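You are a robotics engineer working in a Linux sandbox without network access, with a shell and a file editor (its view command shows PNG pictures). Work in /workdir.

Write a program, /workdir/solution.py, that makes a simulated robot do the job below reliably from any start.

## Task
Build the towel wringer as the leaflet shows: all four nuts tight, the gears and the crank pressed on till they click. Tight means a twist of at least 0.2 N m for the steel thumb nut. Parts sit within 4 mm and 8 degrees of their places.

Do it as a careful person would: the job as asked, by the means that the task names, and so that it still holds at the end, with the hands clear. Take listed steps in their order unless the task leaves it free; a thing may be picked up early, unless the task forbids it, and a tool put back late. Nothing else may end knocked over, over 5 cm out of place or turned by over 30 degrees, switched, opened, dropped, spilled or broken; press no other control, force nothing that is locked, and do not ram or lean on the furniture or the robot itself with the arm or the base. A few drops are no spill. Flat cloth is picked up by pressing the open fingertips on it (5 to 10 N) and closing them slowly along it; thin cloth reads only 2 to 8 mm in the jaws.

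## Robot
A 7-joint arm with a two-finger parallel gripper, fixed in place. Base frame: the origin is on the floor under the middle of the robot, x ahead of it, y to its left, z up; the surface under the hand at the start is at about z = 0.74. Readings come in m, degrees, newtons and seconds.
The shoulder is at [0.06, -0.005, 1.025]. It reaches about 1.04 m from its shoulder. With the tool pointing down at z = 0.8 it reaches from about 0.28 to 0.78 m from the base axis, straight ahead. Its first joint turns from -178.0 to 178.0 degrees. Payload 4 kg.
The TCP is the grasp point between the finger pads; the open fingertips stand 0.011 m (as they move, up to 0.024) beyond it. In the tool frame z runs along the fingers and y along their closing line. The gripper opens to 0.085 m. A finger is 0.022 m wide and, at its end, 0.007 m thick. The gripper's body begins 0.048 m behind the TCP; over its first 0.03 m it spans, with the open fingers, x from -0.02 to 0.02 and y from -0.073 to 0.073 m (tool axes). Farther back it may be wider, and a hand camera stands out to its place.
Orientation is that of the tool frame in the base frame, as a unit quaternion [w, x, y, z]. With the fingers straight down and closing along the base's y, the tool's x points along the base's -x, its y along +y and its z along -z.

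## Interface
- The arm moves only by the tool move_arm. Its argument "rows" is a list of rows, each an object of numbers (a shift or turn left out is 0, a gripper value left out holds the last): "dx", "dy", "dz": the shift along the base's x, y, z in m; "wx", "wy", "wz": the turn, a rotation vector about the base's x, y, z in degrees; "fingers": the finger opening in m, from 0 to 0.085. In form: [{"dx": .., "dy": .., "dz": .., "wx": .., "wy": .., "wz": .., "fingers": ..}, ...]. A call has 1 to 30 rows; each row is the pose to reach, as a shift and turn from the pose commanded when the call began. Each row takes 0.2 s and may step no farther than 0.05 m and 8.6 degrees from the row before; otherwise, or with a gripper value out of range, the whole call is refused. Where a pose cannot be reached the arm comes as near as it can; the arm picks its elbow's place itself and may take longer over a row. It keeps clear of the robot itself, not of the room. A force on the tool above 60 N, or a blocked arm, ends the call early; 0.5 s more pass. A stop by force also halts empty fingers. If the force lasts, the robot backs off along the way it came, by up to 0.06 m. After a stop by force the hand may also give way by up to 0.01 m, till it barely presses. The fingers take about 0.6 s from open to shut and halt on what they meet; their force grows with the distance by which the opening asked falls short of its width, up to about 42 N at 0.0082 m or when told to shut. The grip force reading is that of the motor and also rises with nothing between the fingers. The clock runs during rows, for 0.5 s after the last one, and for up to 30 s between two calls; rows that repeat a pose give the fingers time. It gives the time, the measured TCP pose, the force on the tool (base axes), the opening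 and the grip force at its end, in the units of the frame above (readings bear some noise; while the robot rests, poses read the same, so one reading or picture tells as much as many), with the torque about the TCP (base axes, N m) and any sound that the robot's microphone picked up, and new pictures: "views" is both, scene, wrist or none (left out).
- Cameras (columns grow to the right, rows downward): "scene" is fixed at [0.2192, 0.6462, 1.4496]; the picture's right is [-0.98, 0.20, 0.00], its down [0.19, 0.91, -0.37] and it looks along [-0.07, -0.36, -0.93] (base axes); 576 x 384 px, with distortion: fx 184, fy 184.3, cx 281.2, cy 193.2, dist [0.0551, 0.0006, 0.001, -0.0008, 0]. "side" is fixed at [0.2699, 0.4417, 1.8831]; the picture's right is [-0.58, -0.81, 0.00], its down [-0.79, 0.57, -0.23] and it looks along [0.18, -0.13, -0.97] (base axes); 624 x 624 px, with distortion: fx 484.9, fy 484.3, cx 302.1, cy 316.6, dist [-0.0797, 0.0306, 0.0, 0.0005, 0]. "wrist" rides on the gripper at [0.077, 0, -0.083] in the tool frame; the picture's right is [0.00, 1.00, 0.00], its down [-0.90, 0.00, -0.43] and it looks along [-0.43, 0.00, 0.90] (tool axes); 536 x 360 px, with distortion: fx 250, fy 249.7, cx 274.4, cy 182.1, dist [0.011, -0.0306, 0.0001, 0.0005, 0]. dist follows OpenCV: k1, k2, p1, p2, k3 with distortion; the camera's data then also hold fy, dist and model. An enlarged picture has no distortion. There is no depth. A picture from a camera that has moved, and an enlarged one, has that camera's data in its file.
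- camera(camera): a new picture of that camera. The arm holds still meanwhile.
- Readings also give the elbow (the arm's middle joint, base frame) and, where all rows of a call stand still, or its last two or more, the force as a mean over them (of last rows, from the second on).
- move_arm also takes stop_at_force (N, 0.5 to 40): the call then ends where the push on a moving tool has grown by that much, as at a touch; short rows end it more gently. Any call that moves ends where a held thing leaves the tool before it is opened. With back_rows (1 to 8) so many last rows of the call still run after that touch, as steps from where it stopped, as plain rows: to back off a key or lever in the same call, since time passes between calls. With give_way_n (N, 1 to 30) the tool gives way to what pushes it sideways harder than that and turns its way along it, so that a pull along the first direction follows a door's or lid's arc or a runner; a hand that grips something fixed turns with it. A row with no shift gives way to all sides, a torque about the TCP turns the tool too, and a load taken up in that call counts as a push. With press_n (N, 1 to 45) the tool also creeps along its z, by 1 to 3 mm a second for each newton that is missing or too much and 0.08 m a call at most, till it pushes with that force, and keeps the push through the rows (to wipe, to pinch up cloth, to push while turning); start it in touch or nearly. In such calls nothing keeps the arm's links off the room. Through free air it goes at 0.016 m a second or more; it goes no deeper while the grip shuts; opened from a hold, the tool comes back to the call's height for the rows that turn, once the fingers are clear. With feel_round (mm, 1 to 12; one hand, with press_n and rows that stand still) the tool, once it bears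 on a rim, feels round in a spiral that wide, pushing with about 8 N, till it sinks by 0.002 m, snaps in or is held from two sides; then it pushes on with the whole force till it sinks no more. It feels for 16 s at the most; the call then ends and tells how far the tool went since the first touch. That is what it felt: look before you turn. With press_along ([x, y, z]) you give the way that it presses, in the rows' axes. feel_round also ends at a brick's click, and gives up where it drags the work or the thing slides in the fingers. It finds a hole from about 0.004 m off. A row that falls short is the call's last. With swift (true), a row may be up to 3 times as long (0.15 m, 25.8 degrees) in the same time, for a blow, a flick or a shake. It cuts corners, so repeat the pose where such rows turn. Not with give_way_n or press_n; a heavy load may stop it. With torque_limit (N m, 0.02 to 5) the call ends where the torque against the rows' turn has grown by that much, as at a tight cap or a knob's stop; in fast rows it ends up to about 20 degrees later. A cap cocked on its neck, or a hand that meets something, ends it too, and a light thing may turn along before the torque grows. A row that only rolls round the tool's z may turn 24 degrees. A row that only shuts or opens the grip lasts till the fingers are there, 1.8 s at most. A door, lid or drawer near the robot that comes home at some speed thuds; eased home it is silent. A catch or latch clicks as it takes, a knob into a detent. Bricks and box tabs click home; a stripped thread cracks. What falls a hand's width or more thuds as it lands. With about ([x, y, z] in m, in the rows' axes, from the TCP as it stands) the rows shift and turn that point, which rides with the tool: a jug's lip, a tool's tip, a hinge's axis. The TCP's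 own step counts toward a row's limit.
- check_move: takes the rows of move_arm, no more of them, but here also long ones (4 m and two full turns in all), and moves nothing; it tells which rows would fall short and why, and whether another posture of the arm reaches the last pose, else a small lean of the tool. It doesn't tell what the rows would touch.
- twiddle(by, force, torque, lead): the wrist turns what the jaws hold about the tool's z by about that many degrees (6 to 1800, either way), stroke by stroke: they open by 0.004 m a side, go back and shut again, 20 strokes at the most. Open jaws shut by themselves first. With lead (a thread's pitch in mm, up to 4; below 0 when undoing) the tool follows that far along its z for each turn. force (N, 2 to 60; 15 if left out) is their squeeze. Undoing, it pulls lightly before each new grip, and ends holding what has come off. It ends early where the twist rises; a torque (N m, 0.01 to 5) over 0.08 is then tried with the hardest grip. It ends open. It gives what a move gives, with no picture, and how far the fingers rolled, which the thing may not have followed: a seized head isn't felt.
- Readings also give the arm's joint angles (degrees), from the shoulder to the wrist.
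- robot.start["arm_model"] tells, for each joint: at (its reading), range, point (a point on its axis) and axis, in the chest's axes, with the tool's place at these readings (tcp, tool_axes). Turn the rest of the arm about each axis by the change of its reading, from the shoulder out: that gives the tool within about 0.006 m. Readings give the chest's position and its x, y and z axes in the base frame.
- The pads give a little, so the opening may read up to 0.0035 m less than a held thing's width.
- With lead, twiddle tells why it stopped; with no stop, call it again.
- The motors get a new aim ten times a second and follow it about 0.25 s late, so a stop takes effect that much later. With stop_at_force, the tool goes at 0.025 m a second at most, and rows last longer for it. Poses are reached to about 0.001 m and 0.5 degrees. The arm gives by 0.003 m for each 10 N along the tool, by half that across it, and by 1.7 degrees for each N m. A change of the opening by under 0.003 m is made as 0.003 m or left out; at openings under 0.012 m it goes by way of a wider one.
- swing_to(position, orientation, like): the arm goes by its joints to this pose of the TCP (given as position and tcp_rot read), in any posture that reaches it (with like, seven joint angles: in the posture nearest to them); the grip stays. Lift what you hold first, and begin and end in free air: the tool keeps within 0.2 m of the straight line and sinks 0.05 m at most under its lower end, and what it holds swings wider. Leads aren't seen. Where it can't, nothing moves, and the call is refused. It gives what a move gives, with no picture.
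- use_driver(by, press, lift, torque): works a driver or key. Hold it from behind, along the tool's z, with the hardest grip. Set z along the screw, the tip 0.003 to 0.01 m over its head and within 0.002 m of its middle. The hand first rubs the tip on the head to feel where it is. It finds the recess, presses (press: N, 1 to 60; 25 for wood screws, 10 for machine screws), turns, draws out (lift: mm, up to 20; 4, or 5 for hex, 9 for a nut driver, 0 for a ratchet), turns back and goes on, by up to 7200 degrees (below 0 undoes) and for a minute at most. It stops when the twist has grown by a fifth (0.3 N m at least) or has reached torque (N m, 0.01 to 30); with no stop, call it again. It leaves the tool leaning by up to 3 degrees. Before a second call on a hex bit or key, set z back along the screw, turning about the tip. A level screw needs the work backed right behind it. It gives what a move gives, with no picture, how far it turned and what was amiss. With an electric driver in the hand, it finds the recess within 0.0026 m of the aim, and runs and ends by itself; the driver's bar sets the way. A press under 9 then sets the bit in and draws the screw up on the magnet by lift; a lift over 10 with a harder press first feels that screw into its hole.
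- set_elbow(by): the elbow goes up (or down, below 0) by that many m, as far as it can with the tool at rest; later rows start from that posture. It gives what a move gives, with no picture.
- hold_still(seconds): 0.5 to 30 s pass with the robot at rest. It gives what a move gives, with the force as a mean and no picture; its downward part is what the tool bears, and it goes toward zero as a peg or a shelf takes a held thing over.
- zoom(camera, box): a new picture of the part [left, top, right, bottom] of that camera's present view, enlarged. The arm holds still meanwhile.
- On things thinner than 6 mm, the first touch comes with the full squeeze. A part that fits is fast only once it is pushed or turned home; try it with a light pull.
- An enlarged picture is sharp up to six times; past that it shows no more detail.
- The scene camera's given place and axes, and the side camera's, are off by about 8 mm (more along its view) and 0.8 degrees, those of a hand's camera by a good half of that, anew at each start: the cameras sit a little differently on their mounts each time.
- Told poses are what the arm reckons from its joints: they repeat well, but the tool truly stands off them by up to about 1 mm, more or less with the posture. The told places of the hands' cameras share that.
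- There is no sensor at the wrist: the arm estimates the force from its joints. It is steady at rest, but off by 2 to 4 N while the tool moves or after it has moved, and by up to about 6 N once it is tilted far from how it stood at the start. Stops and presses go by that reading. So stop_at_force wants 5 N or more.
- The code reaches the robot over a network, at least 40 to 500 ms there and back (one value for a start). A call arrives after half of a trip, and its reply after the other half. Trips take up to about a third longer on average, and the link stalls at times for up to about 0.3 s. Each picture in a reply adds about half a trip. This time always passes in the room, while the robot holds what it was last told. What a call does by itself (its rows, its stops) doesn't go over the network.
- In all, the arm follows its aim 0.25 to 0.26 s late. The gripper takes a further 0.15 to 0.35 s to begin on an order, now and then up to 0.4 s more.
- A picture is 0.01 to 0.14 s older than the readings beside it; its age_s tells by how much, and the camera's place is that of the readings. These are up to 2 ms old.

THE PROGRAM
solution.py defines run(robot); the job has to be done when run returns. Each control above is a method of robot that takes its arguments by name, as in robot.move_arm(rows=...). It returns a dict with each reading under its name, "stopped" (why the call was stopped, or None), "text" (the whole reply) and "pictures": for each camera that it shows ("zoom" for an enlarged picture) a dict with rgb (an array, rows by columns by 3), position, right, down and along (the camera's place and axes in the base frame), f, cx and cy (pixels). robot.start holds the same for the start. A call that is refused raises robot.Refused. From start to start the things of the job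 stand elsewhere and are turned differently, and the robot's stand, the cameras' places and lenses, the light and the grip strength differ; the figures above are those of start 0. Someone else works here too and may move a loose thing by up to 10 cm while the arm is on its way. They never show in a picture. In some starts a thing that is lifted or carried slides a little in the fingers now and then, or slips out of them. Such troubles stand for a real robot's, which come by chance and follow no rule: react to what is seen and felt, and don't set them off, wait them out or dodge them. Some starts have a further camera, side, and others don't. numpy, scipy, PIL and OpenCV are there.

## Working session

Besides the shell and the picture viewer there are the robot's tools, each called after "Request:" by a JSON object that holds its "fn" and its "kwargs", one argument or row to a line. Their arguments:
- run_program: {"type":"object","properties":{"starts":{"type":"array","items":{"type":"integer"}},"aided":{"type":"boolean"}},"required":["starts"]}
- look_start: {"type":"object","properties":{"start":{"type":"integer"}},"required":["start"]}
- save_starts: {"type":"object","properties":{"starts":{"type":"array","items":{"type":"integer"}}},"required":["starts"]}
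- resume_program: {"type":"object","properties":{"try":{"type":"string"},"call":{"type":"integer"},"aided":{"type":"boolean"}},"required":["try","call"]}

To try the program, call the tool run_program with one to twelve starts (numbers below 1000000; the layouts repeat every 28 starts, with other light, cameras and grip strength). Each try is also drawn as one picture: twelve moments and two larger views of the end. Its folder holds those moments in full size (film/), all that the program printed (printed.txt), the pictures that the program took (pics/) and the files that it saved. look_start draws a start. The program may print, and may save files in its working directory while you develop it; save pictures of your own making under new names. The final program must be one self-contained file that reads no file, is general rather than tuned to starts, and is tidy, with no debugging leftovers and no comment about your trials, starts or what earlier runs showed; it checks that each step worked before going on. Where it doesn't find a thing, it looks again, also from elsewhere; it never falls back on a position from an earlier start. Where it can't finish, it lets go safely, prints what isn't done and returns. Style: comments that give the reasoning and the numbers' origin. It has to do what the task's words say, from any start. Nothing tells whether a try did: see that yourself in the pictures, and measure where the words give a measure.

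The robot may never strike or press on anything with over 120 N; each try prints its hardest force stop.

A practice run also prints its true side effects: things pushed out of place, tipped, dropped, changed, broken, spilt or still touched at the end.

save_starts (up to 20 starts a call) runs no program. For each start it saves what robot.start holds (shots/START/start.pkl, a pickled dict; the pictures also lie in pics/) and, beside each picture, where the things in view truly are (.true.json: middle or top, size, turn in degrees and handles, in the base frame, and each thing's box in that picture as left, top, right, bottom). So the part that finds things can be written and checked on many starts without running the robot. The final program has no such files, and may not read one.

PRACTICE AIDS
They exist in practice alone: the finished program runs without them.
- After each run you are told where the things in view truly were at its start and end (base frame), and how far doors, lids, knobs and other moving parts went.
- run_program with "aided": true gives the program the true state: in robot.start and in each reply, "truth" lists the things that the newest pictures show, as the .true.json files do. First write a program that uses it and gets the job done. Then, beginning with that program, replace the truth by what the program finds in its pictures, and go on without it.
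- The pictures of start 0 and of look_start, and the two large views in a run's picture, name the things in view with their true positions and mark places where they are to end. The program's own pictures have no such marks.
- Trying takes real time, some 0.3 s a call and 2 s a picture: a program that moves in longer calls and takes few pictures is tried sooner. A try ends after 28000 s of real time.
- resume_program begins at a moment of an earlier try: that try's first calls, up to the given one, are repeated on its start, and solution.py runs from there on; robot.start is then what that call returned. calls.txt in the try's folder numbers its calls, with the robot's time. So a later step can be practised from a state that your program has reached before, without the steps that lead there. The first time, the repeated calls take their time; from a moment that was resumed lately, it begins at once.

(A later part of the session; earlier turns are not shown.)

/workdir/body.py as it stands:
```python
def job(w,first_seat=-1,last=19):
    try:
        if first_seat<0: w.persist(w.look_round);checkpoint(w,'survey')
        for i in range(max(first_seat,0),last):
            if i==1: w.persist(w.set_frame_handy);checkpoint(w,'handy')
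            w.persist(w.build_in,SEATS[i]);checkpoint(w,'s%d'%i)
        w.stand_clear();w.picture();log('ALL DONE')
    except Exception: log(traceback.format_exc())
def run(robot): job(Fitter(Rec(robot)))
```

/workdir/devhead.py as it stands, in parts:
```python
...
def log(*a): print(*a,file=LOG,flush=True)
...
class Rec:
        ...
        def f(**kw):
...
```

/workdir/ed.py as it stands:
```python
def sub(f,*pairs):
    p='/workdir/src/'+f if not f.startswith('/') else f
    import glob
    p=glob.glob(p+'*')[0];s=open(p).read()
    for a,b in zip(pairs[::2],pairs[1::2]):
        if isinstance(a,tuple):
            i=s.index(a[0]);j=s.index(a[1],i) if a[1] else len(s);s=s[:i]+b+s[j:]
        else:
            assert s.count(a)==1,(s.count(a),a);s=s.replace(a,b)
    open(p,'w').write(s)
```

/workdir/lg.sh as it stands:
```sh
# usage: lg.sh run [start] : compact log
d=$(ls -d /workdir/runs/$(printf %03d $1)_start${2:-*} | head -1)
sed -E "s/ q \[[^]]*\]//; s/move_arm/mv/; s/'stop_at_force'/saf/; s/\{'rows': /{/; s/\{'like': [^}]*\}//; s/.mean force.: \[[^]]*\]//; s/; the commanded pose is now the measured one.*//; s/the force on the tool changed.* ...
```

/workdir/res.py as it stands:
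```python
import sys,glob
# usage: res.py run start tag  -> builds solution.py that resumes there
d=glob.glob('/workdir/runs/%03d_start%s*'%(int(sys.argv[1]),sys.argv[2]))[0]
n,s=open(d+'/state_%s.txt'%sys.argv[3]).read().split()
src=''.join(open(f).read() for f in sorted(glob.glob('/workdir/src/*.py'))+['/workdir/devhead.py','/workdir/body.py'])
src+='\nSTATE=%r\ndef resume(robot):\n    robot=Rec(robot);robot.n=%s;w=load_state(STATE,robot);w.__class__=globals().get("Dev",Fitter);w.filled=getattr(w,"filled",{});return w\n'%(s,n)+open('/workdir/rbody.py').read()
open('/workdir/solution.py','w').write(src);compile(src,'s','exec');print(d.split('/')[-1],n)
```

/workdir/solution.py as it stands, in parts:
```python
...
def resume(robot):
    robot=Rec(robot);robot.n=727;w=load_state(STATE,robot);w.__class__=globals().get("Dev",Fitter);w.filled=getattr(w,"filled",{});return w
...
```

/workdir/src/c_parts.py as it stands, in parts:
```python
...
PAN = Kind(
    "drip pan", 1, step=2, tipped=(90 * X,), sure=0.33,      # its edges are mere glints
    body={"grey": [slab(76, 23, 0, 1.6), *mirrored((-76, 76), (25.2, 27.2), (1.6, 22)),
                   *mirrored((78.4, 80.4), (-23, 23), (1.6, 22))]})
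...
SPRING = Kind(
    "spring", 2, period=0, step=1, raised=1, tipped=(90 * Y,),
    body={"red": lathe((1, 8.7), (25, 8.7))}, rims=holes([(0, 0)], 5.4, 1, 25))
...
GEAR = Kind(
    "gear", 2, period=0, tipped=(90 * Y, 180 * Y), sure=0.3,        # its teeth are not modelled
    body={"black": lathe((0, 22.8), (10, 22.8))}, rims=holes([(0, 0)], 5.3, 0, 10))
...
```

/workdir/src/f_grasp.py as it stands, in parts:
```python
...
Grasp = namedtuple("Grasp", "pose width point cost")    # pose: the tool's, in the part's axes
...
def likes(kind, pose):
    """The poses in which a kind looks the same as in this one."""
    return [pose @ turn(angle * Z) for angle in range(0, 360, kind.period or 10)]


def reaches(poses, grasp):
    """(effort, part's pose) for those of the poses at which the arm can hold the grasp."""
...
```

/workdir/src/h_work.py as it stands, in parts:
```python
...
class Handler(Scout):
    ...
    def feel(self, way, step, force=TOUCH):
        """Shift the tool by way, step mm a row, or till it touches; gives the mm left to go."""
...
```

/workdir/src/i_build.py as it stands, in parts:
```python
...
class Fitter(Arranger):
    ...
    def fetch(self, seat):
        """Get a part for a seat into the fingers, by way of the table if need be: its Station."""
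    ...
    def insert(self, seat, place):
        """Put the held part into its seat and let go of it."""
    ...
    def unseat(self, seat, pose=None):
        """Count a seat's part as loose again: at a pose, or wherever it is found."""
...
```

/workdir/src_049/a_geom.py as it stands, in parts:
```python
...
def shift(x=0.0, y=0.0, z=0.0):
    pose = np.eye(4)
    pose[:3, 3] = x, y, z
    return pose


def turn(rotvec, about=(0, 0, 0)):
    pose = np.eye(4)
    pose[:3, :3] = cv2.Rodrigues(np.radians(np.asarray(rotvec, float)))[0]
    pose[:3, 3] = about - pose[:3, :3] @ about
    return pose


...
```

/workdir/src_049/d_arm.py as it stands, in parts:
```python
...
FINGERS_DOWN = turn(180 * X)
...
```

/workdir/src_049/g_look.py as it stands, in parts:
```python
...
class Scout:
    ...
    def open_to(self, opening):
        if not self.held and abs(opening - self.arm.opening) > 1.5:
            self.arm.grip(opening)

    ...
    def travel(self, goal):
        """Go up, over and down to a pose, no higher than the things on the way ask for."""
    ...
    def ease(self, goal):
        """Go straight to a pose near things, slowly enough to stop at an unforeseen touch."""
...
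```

```bash
cd /workdir && W=150 sh lg.sh 57 123 | grep -vE '^ #|^route|^feel|^hold|^frame' | head -50; cat > rbody.py <<'EOF'
def run(robot): job(resume(robot),0,1)
EOF
python res.py 50 136 survey
```

```text
take gear 2.2 [639.04 35.52 745.03] [ 0. -1.7 26.28] [ 0. 0.26 -0.97] 14.0 0
close_up gear [639.29 35.79 740.03] [ 0.26 0.26 -0. ] [-0. 0. -0.] 0.49 0.92
gripped gear 42.4 [0.04 0.13 0.33]
slid to -0.3 of -1.5
close_up gear [463.2 227.78 822.69] [0.78 0.09 0.15] [-0.03 -0.1 -0.02] 0.43 0.40
== checkpoint s16 call 754 real 61
take gear 2.6 [ 379.62 -210.97 745.03] [ 0. 1.7 26.28] [ 0. -0.26 -0.97] 14.0 0
close_up gear [ 379.79 -211.52 740.03] [ 0.18 -0.55 -0. ] [ 0. -0. -0.] 0.52 0.99
close_up gear [ 379.79 -211.73 740.03] [-0. -0.2 -0. ] [-0. 0. 0.] 0.47 0.82
gripped gear 42.4 [ 0.45 -0.38 -0.53]
slid to -0.0 of -1.5
close_up gear [462.77 227.34 865.78] [ 0.3 -0.25 -0.75] [-0.08 -0.25 0.17] 0.45 0.37
== checkpoint s17 call 783 real 131
stopover [ 465.34 -169.88 740.03]
take crank 6.0 [469.15 3.22 750.77] [61. 18.54 48.54] [ 0. -0.71 -0.71] 14.0 0
close_up crank [509.14 -3.99 751.12] [-0.12 0.28 -0.48] [0.08 0.27 0.03] 0.67 0.85
close_up crank [509.23 -3.91 751.2 ] [0.09 0.08 0.08] [-0.38 -0.01 -0.11] 0.72 0.71
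gripped crank 18.9 [-0.08 0.02 0.32]
close_up crank [ 465.16 -169.88 740.37] [-0.18 0. 0.34] [-0.13 0.23 0.21] 0.76 0.71
take crank 2.5 [ 492.14 -157.16 768.23] [-1.46 0. 28.38] [ 0.26 0. -0.97] 14.0 0
close_up crank [ 465.43 -169.11 740.22] [ 0.27 0.77 -0.14] [0.58 0.02 0.21] 0.77 0.91
close_up crank [ 465.48 -168.97 740.16] [ 0.06 0.14 -0.06] [0.24 0.22 0.21] 0.75 0.79
gripped crank 22.0 [ 0.19 -0.11 -0.09]
slid to -0.4 of -1.5
close_up crank [449.39 231.91 822.23] [-0.15 0.25 -0.3 ] [ 0.43 0.07 -0.18] 0.74 0.84
== checkpoint s18 call 834 real 233
ALL DONE
050_start136 79
```

Request:
{"fn": "resume_program", "kwargs": {
  "try": "050_start136",
  "call": 79
}}

```text
start 136: the program ran to its end; ended at 259 s after 32 calls; force stops 0; side effects: none; picture: runs/058_start136/film.png
truly, at the start (base frame, m): wringer frame middle [0.618, 0.221, 0.841], turned 4.0 degrees; drip pan middle [0.42, 0.155, 0.751], turned -95.0 degrees; bearing block middle [0.85, 0.017, 0.753], turned 79.0 degrees; pressure saddle middle [0.695, 0.06, 0.752], turned -30.0 degrees; coil spring middle [0.606, 0.074, 0.753], turned -156.0 degrees; bearing block middle [0.538, -0.069, 0.753], turned 95.0 degrees; pressure saddle middle [0.348, -0.065, 0.752], turned -136.0 degrees; coil spring middle [0.396, -0.13, 0.753], turned 4.0 degrees; lower roller middle [0.397, 0.559, 0.768], turned 173.0 degrees; upper roller middle [0.478, 0.557, 0.768], turned 172.0 degrees; feed board middle [0.644, 0.508, 0.762], turned -88.0 degrees; feed board middle [0.72, 0.51, 0.762], turned -88.0 degrees; bridge middle [0.643, -0.093, 0.762], turned -84.0 degrees; steel thumb nut middle [0.446, -0.275, 0.747], turned -123.0 degrees; steel thumb nut middle [0.502, -0.28, 0.747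], turned -160.0 degrees; steel thumb nut middle [0.497, 0.096, 0.747], turned 179.0 degrees
truly, at the end (base frame, m): wringer frame middle [0.618, 0.221, 0.841], turned 4.0 degrees; drip pan middle [0.618, 0.222, 0.766], turned 5.0 degrees; bearing block middle [0.85, 0.017, 0.753], turned 79.0 degrees; pressure saddle middle [0.695, 0.06, 0.752], turned -30.0 degrees; coil spring middle [0.606, 0.074, 0.753], turned -156.0 degrees; bearing block middle [0.538, -0.069, 0.753], turned 95.0 degrees; pressure saddle middle [0.348, -0.065, 0.752], turned -136.0 degrees; coil spring middle [0.396, -0.13, 0.753], turned 4.0 degrees; lower roller middle [0.397, 0.559, 0.768], turned 173.0 degrees; upper roller middle [0.478, 0.557, 0.768], turned 172.0 degrees; feed board middle [0.644, 0.508, 0.762], turned -88.0 degrees; feed board middle [0.72, 0.51, 0.762], turned -88.0 degrees; bridge middle [0.643, -0.093, 0.762], turned -84.0 degrees; steel thumb nut middle [0.446, -0.275, 0.747], turned -123.0 degrees; steel thumb nut middle [0.502, -0.28, 0.747], turned -160.0 degrees; steel thumb nut middle [0.497, 0.096, 0.747], turned 179.0 degrees
```

```bash
cd /workdir && W=260 sh lg.sh 58 136 | tail -52
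```

```text
 #82 mv {4, saf: 15} t 200.1 [419.5 148.2 819.6] F [-1.0, -2.7, 1.0] w 67.9 0.1 
 #83 zoom pic 0
close_up drip pan [420.27 153.2 740.04] [ 0.01 -0.22 -0. ] [-0. -0. 0.1] 0.45 0.99
 #84 mv {3, saf: 15} t 201.8 [418.7 142. 801.1] F [-0.2, -1.5, 1.8] w 68.4 0.1 
 #85 mv {10, saf: 7} t 204.4 [418.1 129.7 768.3] F [-0.9, -1.8, 0.7] w 67.9 0.0 
feel [ -1.09 -11.92 -32.89] left 0.1
 #86 zoom pic 1
close_up drip pan [420.45 154.41 740.04] [0.19 1.21 0. ] [-0. -0. 0.02] 0.38 1.00
 #87 mv {1} t 206.5 [418.2 129.9 768.5] F [-1.0, -1.8, 2.1] w 55.2 36.1 {}
gripped drip pan 55.199999999999996 [-1.21 -0.03 -0.04]
 #88 mv {5, saf: 20} t 208.1 [418.4 130.5 776.3] F [-1.3, -2.0, -2.4] w 55.2 35.9 
feel [0. 0. 8.] left -0.2
 #89 mv {3, saf: 15} t 210.1 [418.5 130.7 806.5] F [0.0, -1.2, -2.8] w 55.2 36.2 
 #90 camera pic 2
 #91 zoom pic 3
hold [ 0.1 -0.5 -0. ] [ 0.1 -0.5 -0.1] 0.39 [-0.4 0.4 3.1] [-0.3 -1.3 -0.2] 0.47
SLID
route 1 280.0000000000001
 #92 mv {12} t 214.9 [ 418.5 130.3 1020. ] F [0.6, -1.5, -1.7] w 55.2 36.0 
 #93 swing_to t 221.2 [ 642.7 221.3 1019.7] F [-2.6, -1.1, -1.1] w 55.2 35.9 
 #94 mv {15, saf: 15} t 230.1 [641.8 222.5 819.1] F [-1.0, 0.6, -0.3] w 55.2 35.7 
 #95 mv {3, saf: 15} t 231.6 [641.5 222.1 801. ] F [-0.9, -0.4, -0.3] w 55.2 35.6 
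 #96 camera pic 4
 #97 zoom pic 5
hold [ 0.7 -0.2 -0.3] [-0. 0.2 0.1] 0.37 [ 0.5 0.2 -0. ] [ 0. -3.2 0.1] 0.44
frame [0.53 0.12] [-0.05] 0.54 246
 #98 mv {2, saf: 15} t 234.4 [642.5 221.7 792.7] F [-0.1, -0.3, 0.6] w 55.2 35.8 
 #99 camera pic 6
 #100 zoom pic 7
hold [ 0.5 0.4 -0.2] [-0.2 0.2 0. ] 0.39 [-0.4 -0.3 -0. ] [0. 8.5 0. ] 0.45
frame [-0.34 0.19] [-0.02] 0.56 211
 #101 mv {2, saf: 15} t 237.1 [641.7 222.1 791.5] F [-0.5, -0.9, 0.5] w 55.2 35.8 
 #102 mv {11, saf: 7} t 239.9 [642.3 222.5 784.8] F [-0.2, -1.0, 4.5] w 55.2 36.2 
feel [-0. -0. -9.14] left 2.5
slid to 1.6 of -1.5
 #103 mv {1} t 241.6 [641.9 222.6 784.7] F [0.4, -0.6, 1.0] w 64.0 0.1 {}
 #104 mv {4, saf: 15} t 244.1 [642.1 222.1 827.4] F [-0.2, 0.5, -1.3] w 64.0 0.0 
 #105 zoom pic 8
close_up drip pan [618.34 220.33 753.23] [0.55 0.63 1.19] [0.28 0.05 0.37] 0.54 0.99
 #106 mv {10, saf: 15} t 250.4 [584. 286.1 918.5] F [-1.2, -1.2, 0.6] w 64.0 0.0 
 #107 zoom pic 9
close_up drip pan [617.81 219.74 751.32] [ 0.01 0.04 -0.72] [0.49 0.17 0.13] 0.51 0.78
route 1 178.72620237368108
 #108 swing_to t 254.0 [603.5 158. 923.5] F [-0.5, 1.6, -0.8] w 64.0 0.0 
 #109 zoom pic 10
close_up drip pan [617.4 220.79 752.17] [-0.4 1.08 0.13] [ 1.42 -0.05 0.39] 0.43 0.84
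pan at [0.32 0.59 0.81] 0.4324655590349411
== checkpoint s0 call 109 real 52
route 1 183.45072892500934
 #110 swing_to t 258.4 [ 526.1 135.5 1081.1] F [0.8, 0.4, -0.5] w 64.0 0.1 
 #111 camera pic 11
ALL DONE
```

```bash
cd /workdir && cat > t.py <<'EOF'
import glob,re
for d in sorted(glob.glob('runs/04[3-9]_start*')+glob.glob('runs/05*_start*')):
    try: L=open(d+'/log.txt').read().split('\n')
    except: continue
    on=False;out=[]
    for l in L:
        if l.startswith('take '): on=l.startswith('take drip')
        if l.startswith('== checkpoint s0'): on=False
        if not on: continue
        if l.startswith('hold'):
            n=re.findall(r'-?\d+\.\d*',l);out.append('%s%+.2f(%s,%s)'%(n[6][1:],float(n[13])-float(n[6]),n[9],n[11]) if float(n[13])-float(n[6])>.04 else n[6][1:])
        elif l.startswith('SLID'): out.append('SLID')
        elif l.startswith(('slid to','FELT')): out.append(l.split()[0][0]+l.split()[2])
        elif 'feel_round' in l: out.append('<'+l.split(']')[-1][:50].strip()+'>')
    if out: print(d[5:].replace('_start',' '),' '.join(out))
EOF
python t.py; grep -h feel_round runs/0[345]*/log.txt | sed -E 's/.* q \[[^]]*\]//; s/[0-9.]+/N/g' | cut -c1-260 | sort | uniq -c | sort -rn | head
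```

```text
044 112 .46 .39+0.13(-0.,-4.2) SLID .51 s-1.0
044 113 .50 .49 .43+0.06(-0.,-2.3) s2.7 <, 'stopped in row 3': 'it sank and bears again, or> F-1.4 s-1.4
044 114 .38+0.05(-0.4,-11.7) .44 .42 s0.4
044 115 .42+0.09(4.4,-2.8) SLID .42+0.08(0.,2.7) SLID .50 s3.0 <}> F1.9 .44+0.06(0.,2.1) .44+0.06(0.,2.4) s2.4 <}> F0.2 s0.1
044 116 .43+0.08(-0.4,-4.3) SLID .46 .45 s3.2 <}> F-1.7 s-1.7
044 117 .39+0.06(0.2,2.8) .49 .50 s3.2 <}> F-0.8 s-0.8
044 118 .42 .46 .46 s0.3
044 119 .45+0.05(-0.,-4.2) .57 .54 s0.2
044 120 .41+0.06(3.9,4.1) .39+0.07(-0.,-4.9) .46 s4.5 .47 .44 s-1.2
044 121 .46 .45 .46 s3.0 <, 'stopped in row 3': 'it sank and bears again, or> F0.4 s0.3
044 122 .50 .41+0.11(0.,2.5) SLID .51 s3.5 <, 'stopped in row 3': 'it sank and bears again, or> F-0.1 s-0.2
044 131 .37+0.06(-0.,-4.9) .42 .42 s0.1
048 152 .50+0.06(-0.4,-2.9) .45 .46 s0.4
048 153 .39 .40 .43 .44 s3.0 <, 'stopped in row 3': 'it sank and bears again, or> F-0.4 s-0.5
048 154 .51 .51 .51 s2.9 <, 'stopped in row 3': 'it sank and bears again, or> F-0.1 s-0.5
048 155 .46 .42 .40 s0.0
048 156 .48 .53 .53 s3.3 <, 'stopped in row 3': 'it sank and bears again, or> F-0.6 s-0.7
048 157 .53 .46 .44+0.05(2.5,-2.1) s-0.8
048 158 .52 .39+0.07(2.1,0.6) .42+0.07(2.1,1.1) s0.2
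048 159 .44 .47 .44 s0.4
048 161 .38+0.11(2.9,-1.5) SLID .50 .46 s-3.0
048 162 .44 .42 .41 s0.5
048 163 .48 .40 .47 s3.5 <, 'stopped in row 3': 'it sank and bears again, or> F-1.4 s-1.4
049 160 .48 .40+0.07(-0.,-3.3) .42+0.07(-0.,-3.3) s3.9 <, 'stopped in row 3': 'it sank and bears again, or> F0.5 s0.3
050 123 .46 .51 .48 s3.6 <}> F1.7 s1.6
050 124 .47+0.04(-0.,-3.7) .47 .49 s-0.1
050 125 .43 .49 .45 s-0.1
050 126 .42+0.06(-0.,-4.) .46+0.05(0.4,1.5) .47 s-0.0
050 127 .35+0.10(2.2,-2.7) SLID .47 .47 s-0.9
050 128 .51 .53 .48+0.05(-0.4,1.9) s-0.5
050 129 .47 .42 .41+0.06(0.,-3.9) s0.0
050 133 .41+0.04(-0.,-6.3) .40 .44 s0.4
050 136 .41+0.06(2.9,-1.6) .45 .42+0.06(3.4,7.2) s2.5 <}> F0.1 s-0.1
050 137 .47+0.05(1.5,3.1) .46 .48 s2.5 <, 'stopped in row 3': 'it sank and bears again, or> F0.4 s0.2
050 138 .50+0.05(2.6,-0.7) .51 .44+0.06(2.4,-1.3) s-0.5
050 139 .51 .42 .44 s0.1
058 136 .39+0.08(3.1,-1.3) SLID .37+0.07(-0.,-3.2) .39+0.06(-0.,8.5) s1.6
      9  stopped in row N: it sank and bears again, or is held from two sides; the commanded pose is now the measured one {'mean force': [N, -N, N], 'the tool went since the first touch': [-N, N, N], 'heard': 'snap', 'stopped in row N': 'it sank and bears again, or is
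      7   {'mean force': [N, -N, N], 'the tool went since the first touch': [-N, N, -N]}
      6  stopped in row N: it sank and bears again, or is held from two sides; the commanded pose is now the measured one {'mean force': [N, -N, N], 'the tool went since the first touch': [-N, N, -N], 'heard': 'snap', 'stopped in row N': 'it sank and bears again, or i
      6  stopped in row N: it sank and bears again, or is held from two sides; the commanded pose is now the measured one {'mean force': [N, -N, N], 'the tool went since the first touch': [-N, -N, -N], 'stopped in row N': 'it sank and bears again, or is held from two 
      6  stopped in row N: it sank and bears again, or is held from two sides; the commanded pose is now the measured one {'mean force': [-N, -N, N], 'the tool went since the first touch': [N, N, N], 'heard': 'snap', 'stopped in row N': 'it sank and bears again, or is
      6  stopped in row N: it sank and bears again, or is held from two sides; the commanded pose is now the measured one {'mean force': [-N, -N, N], 'the tool went since the first touch': [N, -N, -N], 'stopped in row N': 'it sank and bears again, or is held from two 
      5  stopped in row N: it sank and bears again, or is held from two sides; the commanded pose is now the measured one {'mean force': [N, N, N], 'the tool went since the first touch': [-N, N, -N], 'stopped in row N': 'it sank and bears again, or is held from two si
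      5  stopped in row N: it sank and bears again, or is held from two sides; the commanded pose is now the measured one {'mean force': [N, -N, N], 'the tool went since the first touch': [-N, N, -N], 'stopped in row N': 'it sank and bears again, or is held from two s
      5  stopped in row N: it sank and bears again, or is held from two sides; the commanded pose is now the measured one {'mean force': [N, -N, -N], 'the tool went since the first touch': [-N, N, -N], 'heard': 'snap', 'stopped in row N': 'it sank and bears again, or 
      5  stopped in row N: it sank and bears again, or is held from two sides; the commanded pose is now the measured one {'mean force': [-N, N, N], 'the tool went since the first touch': [N, -N, -N], 'stopped in row N': 'it sank and bears again, or is held from two s
```

```bash
cd /workdir && cat > e.py <<'EOF'
from ed import sub
sub('i_',''' < 6 and kind is not PAN):''',''' < 6):''',
('''        if kind is PAN:
            # On the ridge''','''        # It may have stuck somewhere'''),'',
'''    def build_in(self, seat):
        if seat not in self.filled:
            self.insert(seat, self.fetch(seat))
        (self.screw_down if seat.thread else self.inspect)(seat, self.filled[seat])
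''','''    def feel_pan(self, seat, pan):
        """Make sure that the pan is not on the ridge round its place, which is too low to see."""
        above = Grasp(shift(z=60) @ turn(90 * Z) @ FINGERS_DOWN, 0, 0 * Z, 0)
        pose, heights = min(reaches(likes(PAN, pan.pose), above), key=first)[1], []
        self.open_to(0)
        for beside in (50, 0):      # the frame's plate, then the pan's floor
            self.travel(pose @ shift(y=beside) @ above.pose)
            self.ease(shift(z=-25) @ self.arm.aim)
            heights.append(self.feel(-15 * Z, 1))
            self.ease(shift(z=35) @ self.arm.aim)
        log("pan at", np.array(heights))
        # Its floor is 1.5 mm thick, and the ridge is 3 mm high.
        if heights[1] - heights[0] > 3:
            self.unseat(seat, shift(z=3) @ pan.pose)

    def build_in(self, seat):
        if seat not in self.filled:
            self.insert(seat, self.fetch(seat))
        (self.screw_down if seat.thread else self.inspect)(seat, self.filled[seat])
        if seat.kind is PAN:
            self.feel_pan(seat, self.filled[seat])
''')
sub('h_','''        # The spring's slanting coils and a gear's teeth mimic a tilt, so they take more evidence.
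        if better > support + {SPRING: max(0.2, support / 2), GEAR: 0.16}.get(thing.kind, 0.08):
''','''        # Slanting coils, teeth and glints can mimic a slide, so they take more evidence.
        margins = {SPRING: max(0.2, support / 2), GEAR: 0.16, PAN: 0.16}
        if better > support + margins.get(thing.kind, 0.08):
''')
EOF
python e.py; cat > rbody.py <<'EOF'
def run(robot): job(resume(robot),0,1)
EOF
python res.py 58 136 s0; grep -c . runs/058_start136/calls.txt; sed -n '108,111p' runs/058_start136/calls.txt | cut -c1-100
```

```text
058_start136 109
111
108 254.0 s swing_to
109 254.0 s zoom
110 258.4 s swing_to
111 258.4 s camera
```

Request:
{"fn": "resume_program", "kwargs": {
  "try": "058_start136",
  "call": 109
}}

```text
start 136: the program ran to its end; ended at 967 s after 327 calls; force stops 0; side effects: none; picture: runs/059_start136/film.png
truly, at the start (base frame, m): wringer frame middle [0.618, 0.221, 0.841], turned 4.0 degrees; drip pan middle [0.42, 0.155, 0.751], turned -95.0 degrees; bearing block middle [0.85, 0.017, 0.753], turned 79.0 degrees; pressure saddle middle [0.695, 0.06, 0.752], turned -30.0 degrees; coil spring middle [0.606, 0.074, 0.753], turned -156.0 degrees; bearing block middle [0.538, -0.069, 0.753], turned 95.0 degrees; pressure saddle middle [0.348, -0.065, 0.752], turned -136.0 degrees; coil spring middle [0.396, -0.13, 0.753], turned 4.0 degrees; lower roller middle [0.397, 0.559, 0.768], turned 173.0 degrees; upper roller middle [0.478, 0.557, 0.768], turned 172.0 degrees; feed board middle [0.644, 0.508, 0.762], turned -88.0 degrees; feed board middle [0.72, 0.51, 0.762], turned -88.0 degrees; bridge middle [0.643, -0.093, 0.762], turned -84.0 degrees; steel thumb nut middle [0.446, -0.275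, 0.747], turned -123.0 degrees; steel thumb nut middle [0.502, -0.28, 0.747], turned -160.0 degrees; steel thumb nut middle [0.497, 0.096, 0.747], turned 179.0 degrees
truly, at the end (base frame, m): wringer frame middle [0.618, 0.221, 0.841], turned 4.0 degrees; drip pan middle [0.618, 0.221, 0.763], turned 4.0 degrees; bearing block middle [0.85, 0.017, 0.753], turned 79.0 degrees; pressure saddle middle [0.695, 0.06, 0.752], turned -30.0 degrees; coil spring middle [0.606, 0.074, 0.753], turned -156.0 degrees; bearing block middle [0.538, -0.069, 0.753], turned 95.0 degrees; pressure saddle middle [0.348, -0.065, 0.752], turned -136.0 degrees; coil spring middle [0.396, -0.13, 0.753], turned 4.0 degrees; lower roller middle [0.397, 0.559, 0.768], turned 173.0 degrees; upper roller middle [0.478, 0.557, 0.768], turned 172.0 degrees; feed board middle [0.644, 0.508, 0.762], turned -88.0 degrees; feed board middle [0.72, 0.51, 0.762], turned -88.0 degrees; bridge middle [0.643, -0.093, 0.762], turned -84.0 degrees; steel thumb nut middle [0.446, -0.275, 0.747], turned -123.0 degrees; steel thumb nut middle [0.502, -0.28, 0.747], turned -160.0 degrees; steel thumb nut middle [0.497, 0.096, 0.747], turned 179.0 degrees
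```

```bash
cd /workdir && W=250 sh lg.sh 59 136 | grep -E 'feel_round|^pan|^TROU|^take|^gripped|^slid|^FELT|^hold|SLID|^close|^NOT' | sed -E "s/'press_n.*'feel_round'/fr/; s/'press_along[^}]*//; s/the tool went since the first touch//" | cut -c1-150 | head -120
```

```text
close_up drip pan [617.77 220.85 752.17] [-0.03 1.15 0.13] [ 1.45 -0.13 0.37] 0.44 0.85
pan at [ 3.67 11.54]
TROUBLE it is not in its place
take drip pan 2.8 [617.79 219.7 766.04] [-3.18 0. 29.04] [ 0.17 0. -0.98] 14.0 0
close_up drip pan [618.79 220.01 755.04] [ 1. 0.31 -0. ] [ 0. -0. 0.01] 0.51 1.00
close_up drip pan [619.08 220.2 755.04] [ 0.28 0.19 -0. ] [-0. -0. 0.03] 0.48 0.98
gripped drip pan 55.9 [ 0.54 -0.35 -0.3 ]
hold [-1. -0.3 0.2] [-0.1 -0.1 0.1] 0.45 [-0.3 0.1 3.6] [ 0. -0.7 0.4] 0.45
hold [-0.7 -0.4 0.1] [-0.1 0.1 0.1] 0.46 [-0.5 -0.1 2.8] [ 0.1 -1.3 0.4] 0.44
hold [-0.6 -0.4 0.1] [-0.1 0. 0.1] 0.47 [-0.4 0.6 5. ] [-0. 1.3 -0. ] 0.47
slid to 2.9 of -1.5
 #145 mv {3, fr: 3, } t 341.6 [615. 221. 779.6] F [-0.2, -2.6, 0.4] w 55.2 33.6 stopped in row 3: it sank and bears again, or is held from two sides
FELT to -1.1
slid to -1.1 of -1.5
close_up drip pan [618.34 220.1 752.16] [0.41 0.31 0.12] [-1.46 -0.64 0.08] 0.55 0.99
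pan at [4.21 8.12]
TROUBLE it is not in its place
take drip pan 2.8 [617.93 219.8 766.04] [-3.18 0. 29.04] [ 0.17 0. -0.98] 14.0 0
close_up drip pan [617.78 220.12 755.04] [-0.15 0.33 -0. ] [0. 0. 0.14] 0.48 1.00
close_up drip pan [617.47 219.97 755.04] [-0.32 -0.15 -0. ] [0. 0. 0.04] 0.46 0.97
gripped drip pan 54.800000000000004 [-0.8 0.27 -0.46]
hold [-0.2 0.4 0. ] [-0. 0.2 -0.1] 0.45 [ 0.7 -0.2 4.5] [ 0.3 0.3 -0.1] 0.46
hold [ 0.1 -0.1 -0. ] [-0. -0.1 -0.2] 0.45 [0.9 0.1 3.6] [-0. -4.9 -0.3] 0.44
hold [-0.3 0.2 0. ] [ 0. -0.1 -0.3] 0.43 [-0.1 -0.1 2.6] [-0.3 0.9 -0.1] 0.43
slid to 7.6 of -1.5
hold [-0.5 0.1 0.1] [-0.2 0.3 -0. ] 0.42 [0.4 0.4 1.1] [-0.1 -4.6 -0.2] 0.43
hold [ 0.1 -0. -0. ] [-0.2 0.1 0. ] 0.41 [-0.1 -0.1 0. ] [-0.2 1.4 0. ] 0.44
slid to 0.6 of -1.5
close_up drip pan [618.88 220.1 752.16] [0.74 0.38 0.12] [-1.17 -0.62 -0.09] 0.55 0.99
pan at [3.78 7.74]
TROUBLE it is not in its place
take drip pan 2.8 [618.14 219.72 766.04] [-3.18 0. 29.04] [ 0.17 0. -0.98] 14.0 0
close_up drip pan [618.44 220.16 755.04] [ 0.3 0.44 -0. ] [ 0. 0. -0.01] 0.48 0.99
close_up drip pan [618.47 219.65 755.04] [ 0.03 -0.51 -0. ] [ 0. -0. 0.] 0.47 0.96
gripped drip pan 54.800000000000004 [ 0.42 0.52 -0.02]
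hold [ 0.6 0.8 -0.1] [-0. 0. -0.] 0.25 [-0.9 -0.3 12.2] [-0.2 -0.7 -0.1] 0.46
SLID
hold [ 0.3 -0. -0.1] [-0.2 0. 0. ] 0.46 [ 0. -0.3 2.3] [-0.1 -2.1 -0.1] 0.46
hold [ 0.1 0. -0. ] [-0.2 -0. 0. ] 0.44 [-0.4 -0.4 2.3] [-0. -1.4 -0.2] 0.47
slid to -0.3 of -1.5
close_up drip pan [618.48 218.99 751.92] [ 0.37 -0.85 -0.12] [-1.33 -0.98 0.09] 0.55 0.99
pan at [3.84 8.05]
TROUBLE it is not in its place
take drip pan 2.8 [618.1 219.84 766.04] [-3.18 0. 29.04] [ 0.17 0. -0.98] 14.0 0
close_up drip pan [618.51 219.34 755.04] [ 0.41 -0.5 -0. ] [0. 0. 0.13] 0.48 0.99
close_up drip pan [618.87 219. 755.04] [ 0.36 -0.34 0. ] [ 0. -0. 0.06] 0.47 0.97
gripped drip pan 54.800000000000004 [0.86 0.64 0.46]
hold [-0.2 0.4 0. ] [ 0. -0.5 -0. ] 0.45 [-0. -0.1 4.2] [0.3 0.1 0.1] 0.45
hold [-0.3 0.1 0.1] [ 0. -0.3 -0.1] 0.47 [ 0.4 -0.2 5.7] [-0. -3.1 0.1] 0.44
hold [-0.3 0.1 0.1] [-0. -0.2 -0.1] 0.46 [-0.5 -0.2 3.2] [-0.3 0.8 -0. ] 0.43
slid to 3.1 of -1.5
 #268 mv {3, fr: 3, } t 595.1 [614.3 219.2 782.7] F [-2.2, 1.8, 6.5] w 55.2 35.9 {, '': [-0.0004, -0.001, -0.0015]}
FELT to 1.3
hold [-0.7 0.4 0.1] [-0.2 -0.1 0.1] 0.43 [-0.1 -0.4 2.8] [-0.2 -0.4 0.2] 0.46
hold [-0.5 0.2 0.1] [-0.2 -0.1 0.2] 0.42 [ 0.2 -0.4 2.7] [-0.3 -0.6 0.2] 0.44
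slid to 1.3 of -1.5
close_up drip pan [618.78 219.65 752.1 ] [ 0.63 -0.34 0.06] [-1.35 -0.64 0.32] 0.55 0.99
pan at [4.47 8.12]
TROUBLE it is not in its place
take drip pan 2.8 [618.15 219.99 766.04] [-3.18 0. 29.04] [ 0.17 0. -0.98] 14.0 0
close_up drip pan [618.5 219.42 755.04] [ 0.35 -0.57 -0. ] [0. 0. 0.35] 0.48 0.99
close_up drip pan [618.33 219.21 755.04] [-0.17 -0.22 0. ] [0. 0. 0.04] 0.47 0.98
gripped drip pan 54.800000000000004 [-0.26 0.19 0.54]
hold [-0.5 0.1 0.1] [-0. -0. -0.2] 0.47 [-0.2 -0.1 2.7] [-0.2 1.4 0.1] 0.45
hold [-0.5 -0.2 0.1] [-0. 0. -0.1] 0.45 [0.5 0. 2.3] [ 0.1 -4.2 -0.1] 0.45
hold [-0. 0.3 0. ] [-0. -0.2 -0.1] 0.44 [-0.3 0.1 0. ] [ 0. -3.3 -0.2] 0.43
slid to 5.2 of -1.5
 #317 mv {3, fr: 3, } t 694.7 [615.4 219.1 783.5] F [-1.5, -1.6, 2.7] w 54.8 35.3 stopped in row 3: it sank and bears again, or is held from two sides
FELT to 1.9
slid to 1.9 of -1.5
close_up drip pan [618.5 219.54 752.18] [ 0.52 -0.24 0.14] [-1.31 -0.88 0.06] 0.53 0.99
pan at [3.84 7.99]
TROUBLE it is not in its place
take drip pan 2.8 [617.97 219.78 766.04] [-3.18 0. 29.04] [ 0.17 0. -0.98] 14.0 0
close_up drip pan [618.55 219.86 755.04] [ 0.58 0.08 -0. ] [0. 0. 0.11] 0.48 0.99
close_up drip pan [618.72 219.35 755.04] [ 0.17 -0.51 -0. ] [0. 0. 0.04] 0.47 0.98
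gripped drip pan 54.800000000000004 [0.31 0.45 0.44]
hold [-0.4 0.3 0.1] [-0. -0.2 -0.1] 0.46 [-0.2 -0.2 4.2] [ 0.3 -0. 0. ] 0.45
hold [-0.1 0.5 0. ] [-0. -0.2 -0.2] 0.45 [-0.3 0.2 3. ] [-0.3 1.1 -0.1] 0.44
hold [-0.2 -0. 0. ] [-0. -0.1 -0.2] 0.45 [-0.5 -0.3 2.8] [-0.2 0.9 -0.1] 0.43
slid to 2.6 of -1.5
 #357 mv {3, fr: 3, } t 789.3 [613.7 219.2 783. ] F [0.8, 1.2, 6.3] w 55.2 36.1 {, '': [-0.0014, -0.0013, -0.0012]}
FELT to 1.6
hold [-0. 0.2 0. ] [-0. -0.1 0. ] 0.42 [ 0.4 -0.3 2.5] [-0.3 0.2 0.3] 0.45
hold [ 0.2 0.3 -0. ] [-0.2 0.1 0.2] 0.44 [ 0.8 -0.4 2.9] [-0.2 -0. 0.2] 0.46
slid to 1.6 of -1.5
close_up drip pan [618.32 219.31 752.16] [ 0.02 -0.53 0.12] [-1.27 -0.48 0.46] 0.54 0.99
pan at [4.14 7.92]
TROUBLE it is not in its place
take drip pan 2.8 [618.31 219.83 766.04] [-3.18 0. 29.04] [ 0.17 0. -0.98] 14.0 0
close_up drip pan [617.86 219.32 755.04] [-0.45 -0.52 0. ] [0. 0. 0.54] 0.48 0.99
close_up drip pan [618.09 219.35 755.04] [ 0.24 0.03 -0. ] [0. 0. 0.04] 0.47 0.98
gripped drip pan 54.800000000000004 [0.63 0.15 0.9 ]
hold [-0.6 0.4 0.1] [-0. -0.2 -0.1] 0.46 [-0.6 -0.2 3.7] [0.2 0.6 0.1] 0.47
hold [-0.3 0.1 0.1] [ 0. -0.1 -0.1] 0.47 [0.3 0.2 3.2] [ 0. -4.9 -0.1] 0.44
hold [-0.2 -0.1 0. ] [-0. -0.2 -0.1] 0.46 [0.4 0. 2.8] [ 0.1 -5. -0.1] 0.44
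slid to 5.5 of -1.5
 #406 mv {3, fr: 3, } t 887.6 [614.8 219.4 784. ] F [-0.4, -0.6, 0.8] w 55.2 35.8 stopped in row 3: it sank and bears again, or is held from two sides
FELT to 2.1
slid to 2.1 of -1.5
 #408 mv {3, fr: 3, } t 906.0 [614.8 219.4 782.9] F [-7.3, 0.2, 9.4] w 55.2 35.7 {, '': [-0.0003, -0.0003, -0.0012]}
FELT to 1.2
hold [-0.7 0.1 0.1] [-0.2 -0.3 0.2] 0.44 [ 0.2 -0.5 2.1] [ 0.1 -1.8 0. ] 0.46
hold [-0.7 -0. 0.1] [-0.2 -0. 0.3] 0.42 [-0.1 -0.5 2.3] [-0.1 -1.8 0. ] 0.44
slid to 3.2 of -1.5
 #419 mv {3, fr: 5, } t 928.5 [615.7 219.5 781.8] F [-1.1, -0.2, 0.6] w 55.2 36.1 stopped in row 3: it sank and bears again, or is held from two sides
FELT to -0.2
slid to -0.2 of -1.5
close_up drip pan [618.63 219.1 752.11] [ 0.6 -0.85 0.07] [-1.39 -0.51 -0.51] 0.55 0.99
pan at [4.11 7.7 ]
TROUBLE it is not in its place
```

```bash
cd /workdir && cat > e.py <<'EOF'
from ed import sub
sub('i_','''        # Its floor is 1.5 mm thick, and the ridge is 3 mm high.
        if heights[1] - heights[0] > 3:''','''        # To the touch its floor is 4 mm thick; the ridge adds 3 mm.
        if heights[1] - heights[0] > 5.2:''')
EOF
python e.py; cat src/a_geom.py | sed -n 1,60p; cat src/b_view.py
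```

```text
import contextlib
import copy
import itertools
from collections import namedtuple
from functools import cached_property, lru_cache
from operator import itemgetter

import cv2
import numpy as np
from scipy.spatial import ConvexHull
from scipy.spatial.transform import Rotation

# ---------------------------------------------------------------------------------------------
# Geometry. Lengths are in mm, angles in degrees, poses are 4 x 4 matrices.
# ---------------------------------------------------------------------------------------------

X, Y, Z = np.eye(3)
inv = np.linalg.inv
norm = np.linalg.norm
first, second = itemgetter(0), itemgetter(1)


def unit(v):
    return v / np.maximum(norm(v, axis=-1, keepdims=True), 1e-12)


def shift(x=0.0, y=0.0, z=0.0):
    pose = np.eye(4)
    pose[:3, 3] = x, y, z
    return pose


def turn(rotvec, about=(0, 0, 0)):
    pose = np.eye(4)
    pose[:3, :3] = cv2.Rodrigues(np.radians(np.asarray(rotvec, float)))[0]
    pose[:3, 3] = about - pose[:3, :3] @ about
    return pose


def rotvec_of(pose):
    return Rotation.from_matrix(pose[:3, :3]).as_rotvec(degrees=True)


def apply(pose, points):
    return np.asarray(points, float) @ pose[:3, :3].T + pose[:3, 3]


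def from_axes(x, y, z, origin):
    u, _, vt = np.linalg.svd(np.column_stack([x, y, z]))
    pose = shift(*origin)
    pose[:3, :3] = u @ vt
    return pose


def heading(v):
    return np.degrees(np.arctan2(v[1], v[0]))


def levelled(pose):
    """The pose that stands level at z = 0 under this one."""


# ---------------------------------------------------------------------------------------------
# Pictures, and fitting shapes to their edges.
# ---------------------------------------------------------------------------------------------

# Each material's log(red / green) and log(blue / green), less those of the grey table, and the
# spread about that. Taken against the table, they hold in light of any colour.
HUES = {"green": (-0.35, -0.13, 0.09), "blue": (-0.14, 0.30, 0.09), "wood": (0.17, -0.32, 0.09),
        "brass": (0.32, -0.80, 0.25), "red": (0.75, -0.05, 0.17), "brown": (0.45, -0.30, 0.13),
        "grey": (-0.01, 0.04, 0.13)}


def table_colour(pictures):
    """The commonest colour above the fingers: the median of an ever closer choice of pixels."""
    pixels = np.vstack([rgb[:240:4, ::4].reshape(-1, 3) for rgb in pictures]) + 1.0
    for _ in range(3):
        off = np.log(pixels / np.median(pixels, axis=0))
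        off = norm(off - 0.8 * off.mean(axis=1, keepdims=True), axis=1)     # shade counts little
        pixels = pixels[off <= np.percentile(off, 70)]
    return np.median(pixels, axis=0)


class View:
    """A picture without distortion, and its camera.

    white is the table's colour. The told place of the camera is corrected by mount in its own
    axes, and by error, which comes from the arm's joints, in the room's.
    """

    def __init__(self, picture, white, mount=np.eye(4), error=np.eye(4)):
        self.rgb, self.white = np.ascontiguousarray(picture["rgb"], np.uint8), white
        self.size = np.array(self.rgb.shape[1::-1])
        self.told = from_axes(picture["right"], picture["down"], picture["along"],
                              1000 * np.asarray(picture["position"]))
        self.pose = error @ self.told @ mount
        self.focal = np.array([picture["f"], picture.get("fy", picture["f"])])
        # The told centre counts from the corner of the first pixel, arrays from its middle.
        self.middle = np.array([picture["cx"], picture["cy"]]) - 0.5
        if np.any(picture.get("dist", 0)):
            lens = np.vstack([np.column_stack([np.diag(self.focal), self.middle]), Z])
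            maps = cv2.initUndistortRectifyMap(lens, np.array(picture["dist"], float), None, lens,
                                               self.rgb.shape[1::-1], cv2.CV_32FC1)
            self.rgb = cv2.remap(self.rgb, *maps, cv2.INTER_CUBIC, borderMode=cv2.BORDER_REPLICATE)
        self.hand = []          # (shape, pose) of the fingers and of what they hold
        self.blockers = []      # (shape, pose) of whatever else may hide things
        self.paints = {}

    @property
    def eye(self):
        return self.pose[:3, 3]

    @cached_property
    def halved(self):
        """This view at half the size, in which large things are found sooner."""
        (f, fy), (cx, cy) = self.focal / 2, (self.middle + 0.5) / 2
        picture = dict(zip(("right", "down", "along"), self.pose[:3].T), f=f, fy=fy, cx=cx, cy=cy,
                       rgb=cv2.resize(self.rgb, None, fx=0.5, fy=0.5, interpolation=cv2.INTER_AREA),
                       position=self.eye / 1000)
        return View(picture, self.white)

    @cached_property
    def tones(self):
        """Brightness and two colour differences; the root evens out edges in light and shade."""
        mix = np.float32([[1 / 3, 1 / 3, 1 / 3], [0.8, -0.8, 0], [0.4, 0.4, -0.8]])
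        return 22 * np.sqrt(cv2.GaussianBlur(self.rgb.astype(np.float32), (0, 0), 0.8) + 10) @ mix.T

    @cached_property
    def grain(self):
        """The edge strength that the camera's noise alone gives."""
        rows = self.tones[::12]
        return 0.75 * np.median(norm(rows[:, 2:] - rows[:, :-2], axis=2))

    @cached_property
    def edge_maps(self):
        """For normals at 0, 22.5, ... degrees: how clear (0-1) an edge lies within a pixel."""
        down, right = np.gradient(self.tones, axis=(0, 1))
        slopes = [norm(np.float32(np.cos(a)) * right + np.float32(np.sin(a)) * down, axis=2)
                  for a in np.arange(8) * np.pi / 8]
        maps = []
        for k, slope in enumerate(slopes):
            crest = (slope / (cv2.dilate(slope, np.ones((3, 3))) + 1e-6)) ** 3
            strength = np.maximum(slope - 1.5 * slopes[k - 4] - self.grain, 0)
            maps.append(cv2.dilate(crest * strength / (strength + 1.5), np.ones((3, 3))))
        return np.stack(maps)

    def paint(self, name):
        """How much (0-1) each pixel looks like a material."""
        if name not in self.paints:
            rgb = np.log(cv2.GaussianBlur(self.rgb / self.white, (0, 0), 0.7) + 0.02)
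            *hue, spread = HUES.get(name, HUES["grey"])
            seen = rgb[..., ::2] - rgb[..., 1:2]
            depth = np.clip(seen @ hue / np.dot(hue, hue), 0.7, 1.6)    # paler in glare
            like = np.exp(-0.5 * (norm(seen - depth[..., None] * hue, axis=2) / spread) ** 3)
            if name == "print":
                like = np.clip(cv2.blur(self.edge_maps.max(0), (31, 31)) * 3 - 0.3, 0, 1)
            elif name not in HUES:
                # Colourless things differ from the table round them in brightness alone.
                span = self.focal[0] * (0.05 if name == "hole" else 0.6)
                small = cv2.resize(self.rgb, None, fx=min(1, 25 / span), fy=min(1, 25 / span),
                                   interpolation=cv2.INTER_AREA)
                around = cv2.resize(cv2.medianBlur(small, int(min(span, 25)) | 1), tuple(self.size))
                bright = np.mean(rgb - np.log(around / self.white + 0.02), axis=2)
                like = {"white": like * np.clip(bright / 0.15, 0, 1),
                        "black": np.sqrt(like) * np.clip(-bright / 0.25 - 1, 0, 1),
                        "hole": np.clip(-bright / 0.25 - 0.2, 0, 1)}[name]
            self.paints[name] = like.astype(np.float32)
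        return self.paints[name]

    def project(self, points):
        local = (np.asarray(points, float) - self.eye) @ self.pose[:3, :3]
        return self.middle + self.focal * local[..., :2] / np.maximum(local[..., 2:], 1.0)

    def on_level(self, pixels, height):
        xy = (np.reshape(pixels, (-1, 2)) - self.middle) / self.focal
        rays = np.column_stack([xy, np.ones(len(xy))]) @ self.pose[:3, :3].T
        return self.eye + rays * ((height - self.eye[2]) / np.minimum(rays[:, 2:], -1e-3))

    def scale(self, point):
        """Pixels per mm at a point."""
        return self.focal[0] / max((point - self.eye) @ self.pose[:3, 2], 50)

    def covers(self, pixels, margin=0):
        return np.all((pixels >= margin) & (pixels <= self.size - 1 - margin), axis=-1)

    def sees(self, points, margin=4):
        """Which points are in the picture and not behind a blocker."""
        seen = self.covers(self.project(points), margin)
        for shape, pose in self.hand + self.blockers:
            if seen.any():
                back = inv(pose)
                seen[seen] = ~shape.hides(apply(back, self.eye), apply(back, points[seen]), 1.0)
        return seen

    def silhouette(self, bodies, height):
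        """A mask of the pixels that show those pieces of some bodies that rise above a height."""
        mask = np.zeros(self.rgb.shape[:2], np.uint8)
        for shape, pose in bodies:
            for solid in shape.solids:
                corners = apply(pose, solid.corners)
                if corners[:, 2].max() > height:
                    pixels = self.project(corners).clip(-2e4, 2e4).round().astype(np.int32)
                    cv2.fillConvexPoly(mask, cv2.convexHull(pixels), 1)
        return cv2.dilate(mask, np.ones((3, 3))) > 0

    def trace(self, shape, pose):
        """The shape's edge points that show here: in the room, as pixels, and their normals."""
        points, tangents = shape.outline(apply(inv(pose), self.eye))
        points, tangents = apply(pose, points), tangents @ pose[:3, :3].T
        end_on = np.abs(np.sum(tangents * unit(points - self.eye), axis=1)) > 0.97
        points, tangents = points[~end_on], tangents[~end_on]
        pixels = self.project(points)
        return points, pixels, unit(self.project(points + tangents) - pixels)[:, ::-1] * (1, -1)

    def find_edges(self, pixels, normals, reach):
        """The offsets of the three best edges along each normal, and how clear each is (0-1)."""
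        steps = np.arange(-reach - 2, reach + 3)[None, :, None]
        profile = 0
        for side in (-1.5, 0, 1.5):
            at = (pixels + side * normals[:, ::-1] * (1, -1))[:, None] + steps * normals[:, None]
            profile = profile + cv2.remap(self.tones, at.astype(np.float32), None,
                                          cv2.INTER_LINEAR, borderMode=cv2.BORDER_REPLICATE)
        strength = norm(profile[:, 2:] - profile[:, :-2], axis=2) / 6
        left, mid, right = strength[:, :-2], strength[:, 1:-1], strength[:, 2:]
        peaks = np.where((mid >= left) & (mid > right), np.maximum(mid - self.grain, 0), 0)
        offsets = np.arange(-reach, reach + 1) + np.clip(
            0.5 * (right - left) / np.maximum(2 * mid - left - right, 1e-6), -0.5, 0.5)
        best = np.argsort(-peaks, axis=1)[:, :3]
        peaks = np.take_along_axis(peaks, best, 1)
        clear = peaks / (peaks + 1.5) * np.sqrt(peaks / np.maximum(peaks[:, :1], 1e-6))
        return np.take_along_axis(offsets, best, 1), clear


class Match:
    """The edges that a view shows within reach (mm) of a shape's outline."""

    def __init__(self, view, shape, pose, reach):
        points, pixels, normals = view.trace(shape, pose)
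        seen = view.sees(points)
        self.view, self.points, self.shown = view, points[seen], seen.mean()
        if seen.any():
            self.slopes = np.column_stack([
                np.sum((view.project(self.points + 0.1 * axis) - pixels[seen]) * normals[seen], 1)
                for axis in (X, Y, Z)]) * 10
            self.reach = max(2.5, reach * view.scale(self.points.mean(0)))
            self.offsets, self.clear = view.find_edges(pixels[seen], normals[seen],
                                                       int(np.ceil(self.reach)))

    def rates(self, basis):
        """How many pixels each point moves for a mm along, or a degree about, the basis' axes."""
        slopes = self.slopes @ basis[:3, :3]
        return np.hstack([slopes, np.radians(np.cross(apply(inv(basis), self.points), slopes))])

    def pull(self, moved, width):
        """Where the edges draw points that have moved so far, and with what weight.

        Edges beyond about width * reach count as other things'. Neighbouring points share their
        errors, so a whole outline is weighed like 40 points.
        """
        spread = width * self.reach
        near = self.clear * np.exp(-0.5 * ((self.offsets - moved[:, None]) / spread) ** 2) + 1e-9
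        total = near.sum(1)
        weight = total / (total + 0.5) / spread ** 2 * 40 / (len(total) + 40)
        return (near * self.offsets).sum(1) / total, weight

    def support(self):
        """For each point, how clear (0-1) an edge lies on it."""
        return np.max(self.clear * np.exp(-0.5 * (self.offsets / (0.35 * self.reach)) ** 2), axis=1)


def matches_of(views, shape, pose, reach):
    found = [Match(view, shape, pose, reach) for view in views]
    return [match for match in found if len(match.points)]


def settle(matches, rates, doubt, so_far):
    """The step of some unknowns that lays the outlines on the edges; doubt is their prior."""
    step = np.zeros(len(doubt))
    for width in (0.7, 0.5, 0.4, 0.3, 0.3, 0.25):
        normal, right = np.diag(1 / np.square(doubt)), -so_far / np.square(doubt)
        for match, rate in zip(matches, rates):
            goal, weight = match.pull(rate @ step, width)
            normal += rate.T @ (rate * weight[:, None])
            right += rate.T @ (goal * weight)
        step = np.linalg.solve(normal, right)
    return step


def motion(step):
    return shift(*step[:3]) @ turn(step[3:])


def fit(views, shape, pose, doubt, reaches, basis=None):
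    """Refine a pose on the views' edges; also gives the share of its outline that they bear out.

    doubt tells by how much it may be off, along and about the axes of basis (by default the
    room's axes at its middle); reaches tells how far edges are sought in each round.
    """
    basis = shift(*apply(pose, shape.centre)) if basis is None else basis
    local, moved = inv(basis) @ pose, np.zeros(6)
    for reach in reaches:
        matches = matches_of(views, shape, pose, reach)
        here = basis @ shift(*moved[:3])
        moved = moved + settle(matches, [m.rates(here) for m in matches], doubt, moved)
        pose = basis @ motion(moved) @ local
    support = [m.support() for m in matches_of(views, shape, pose, 1.2)]
    return pose, sum(s.sum() for s in support) / (sum(len(s) for s in support) + 10)
```

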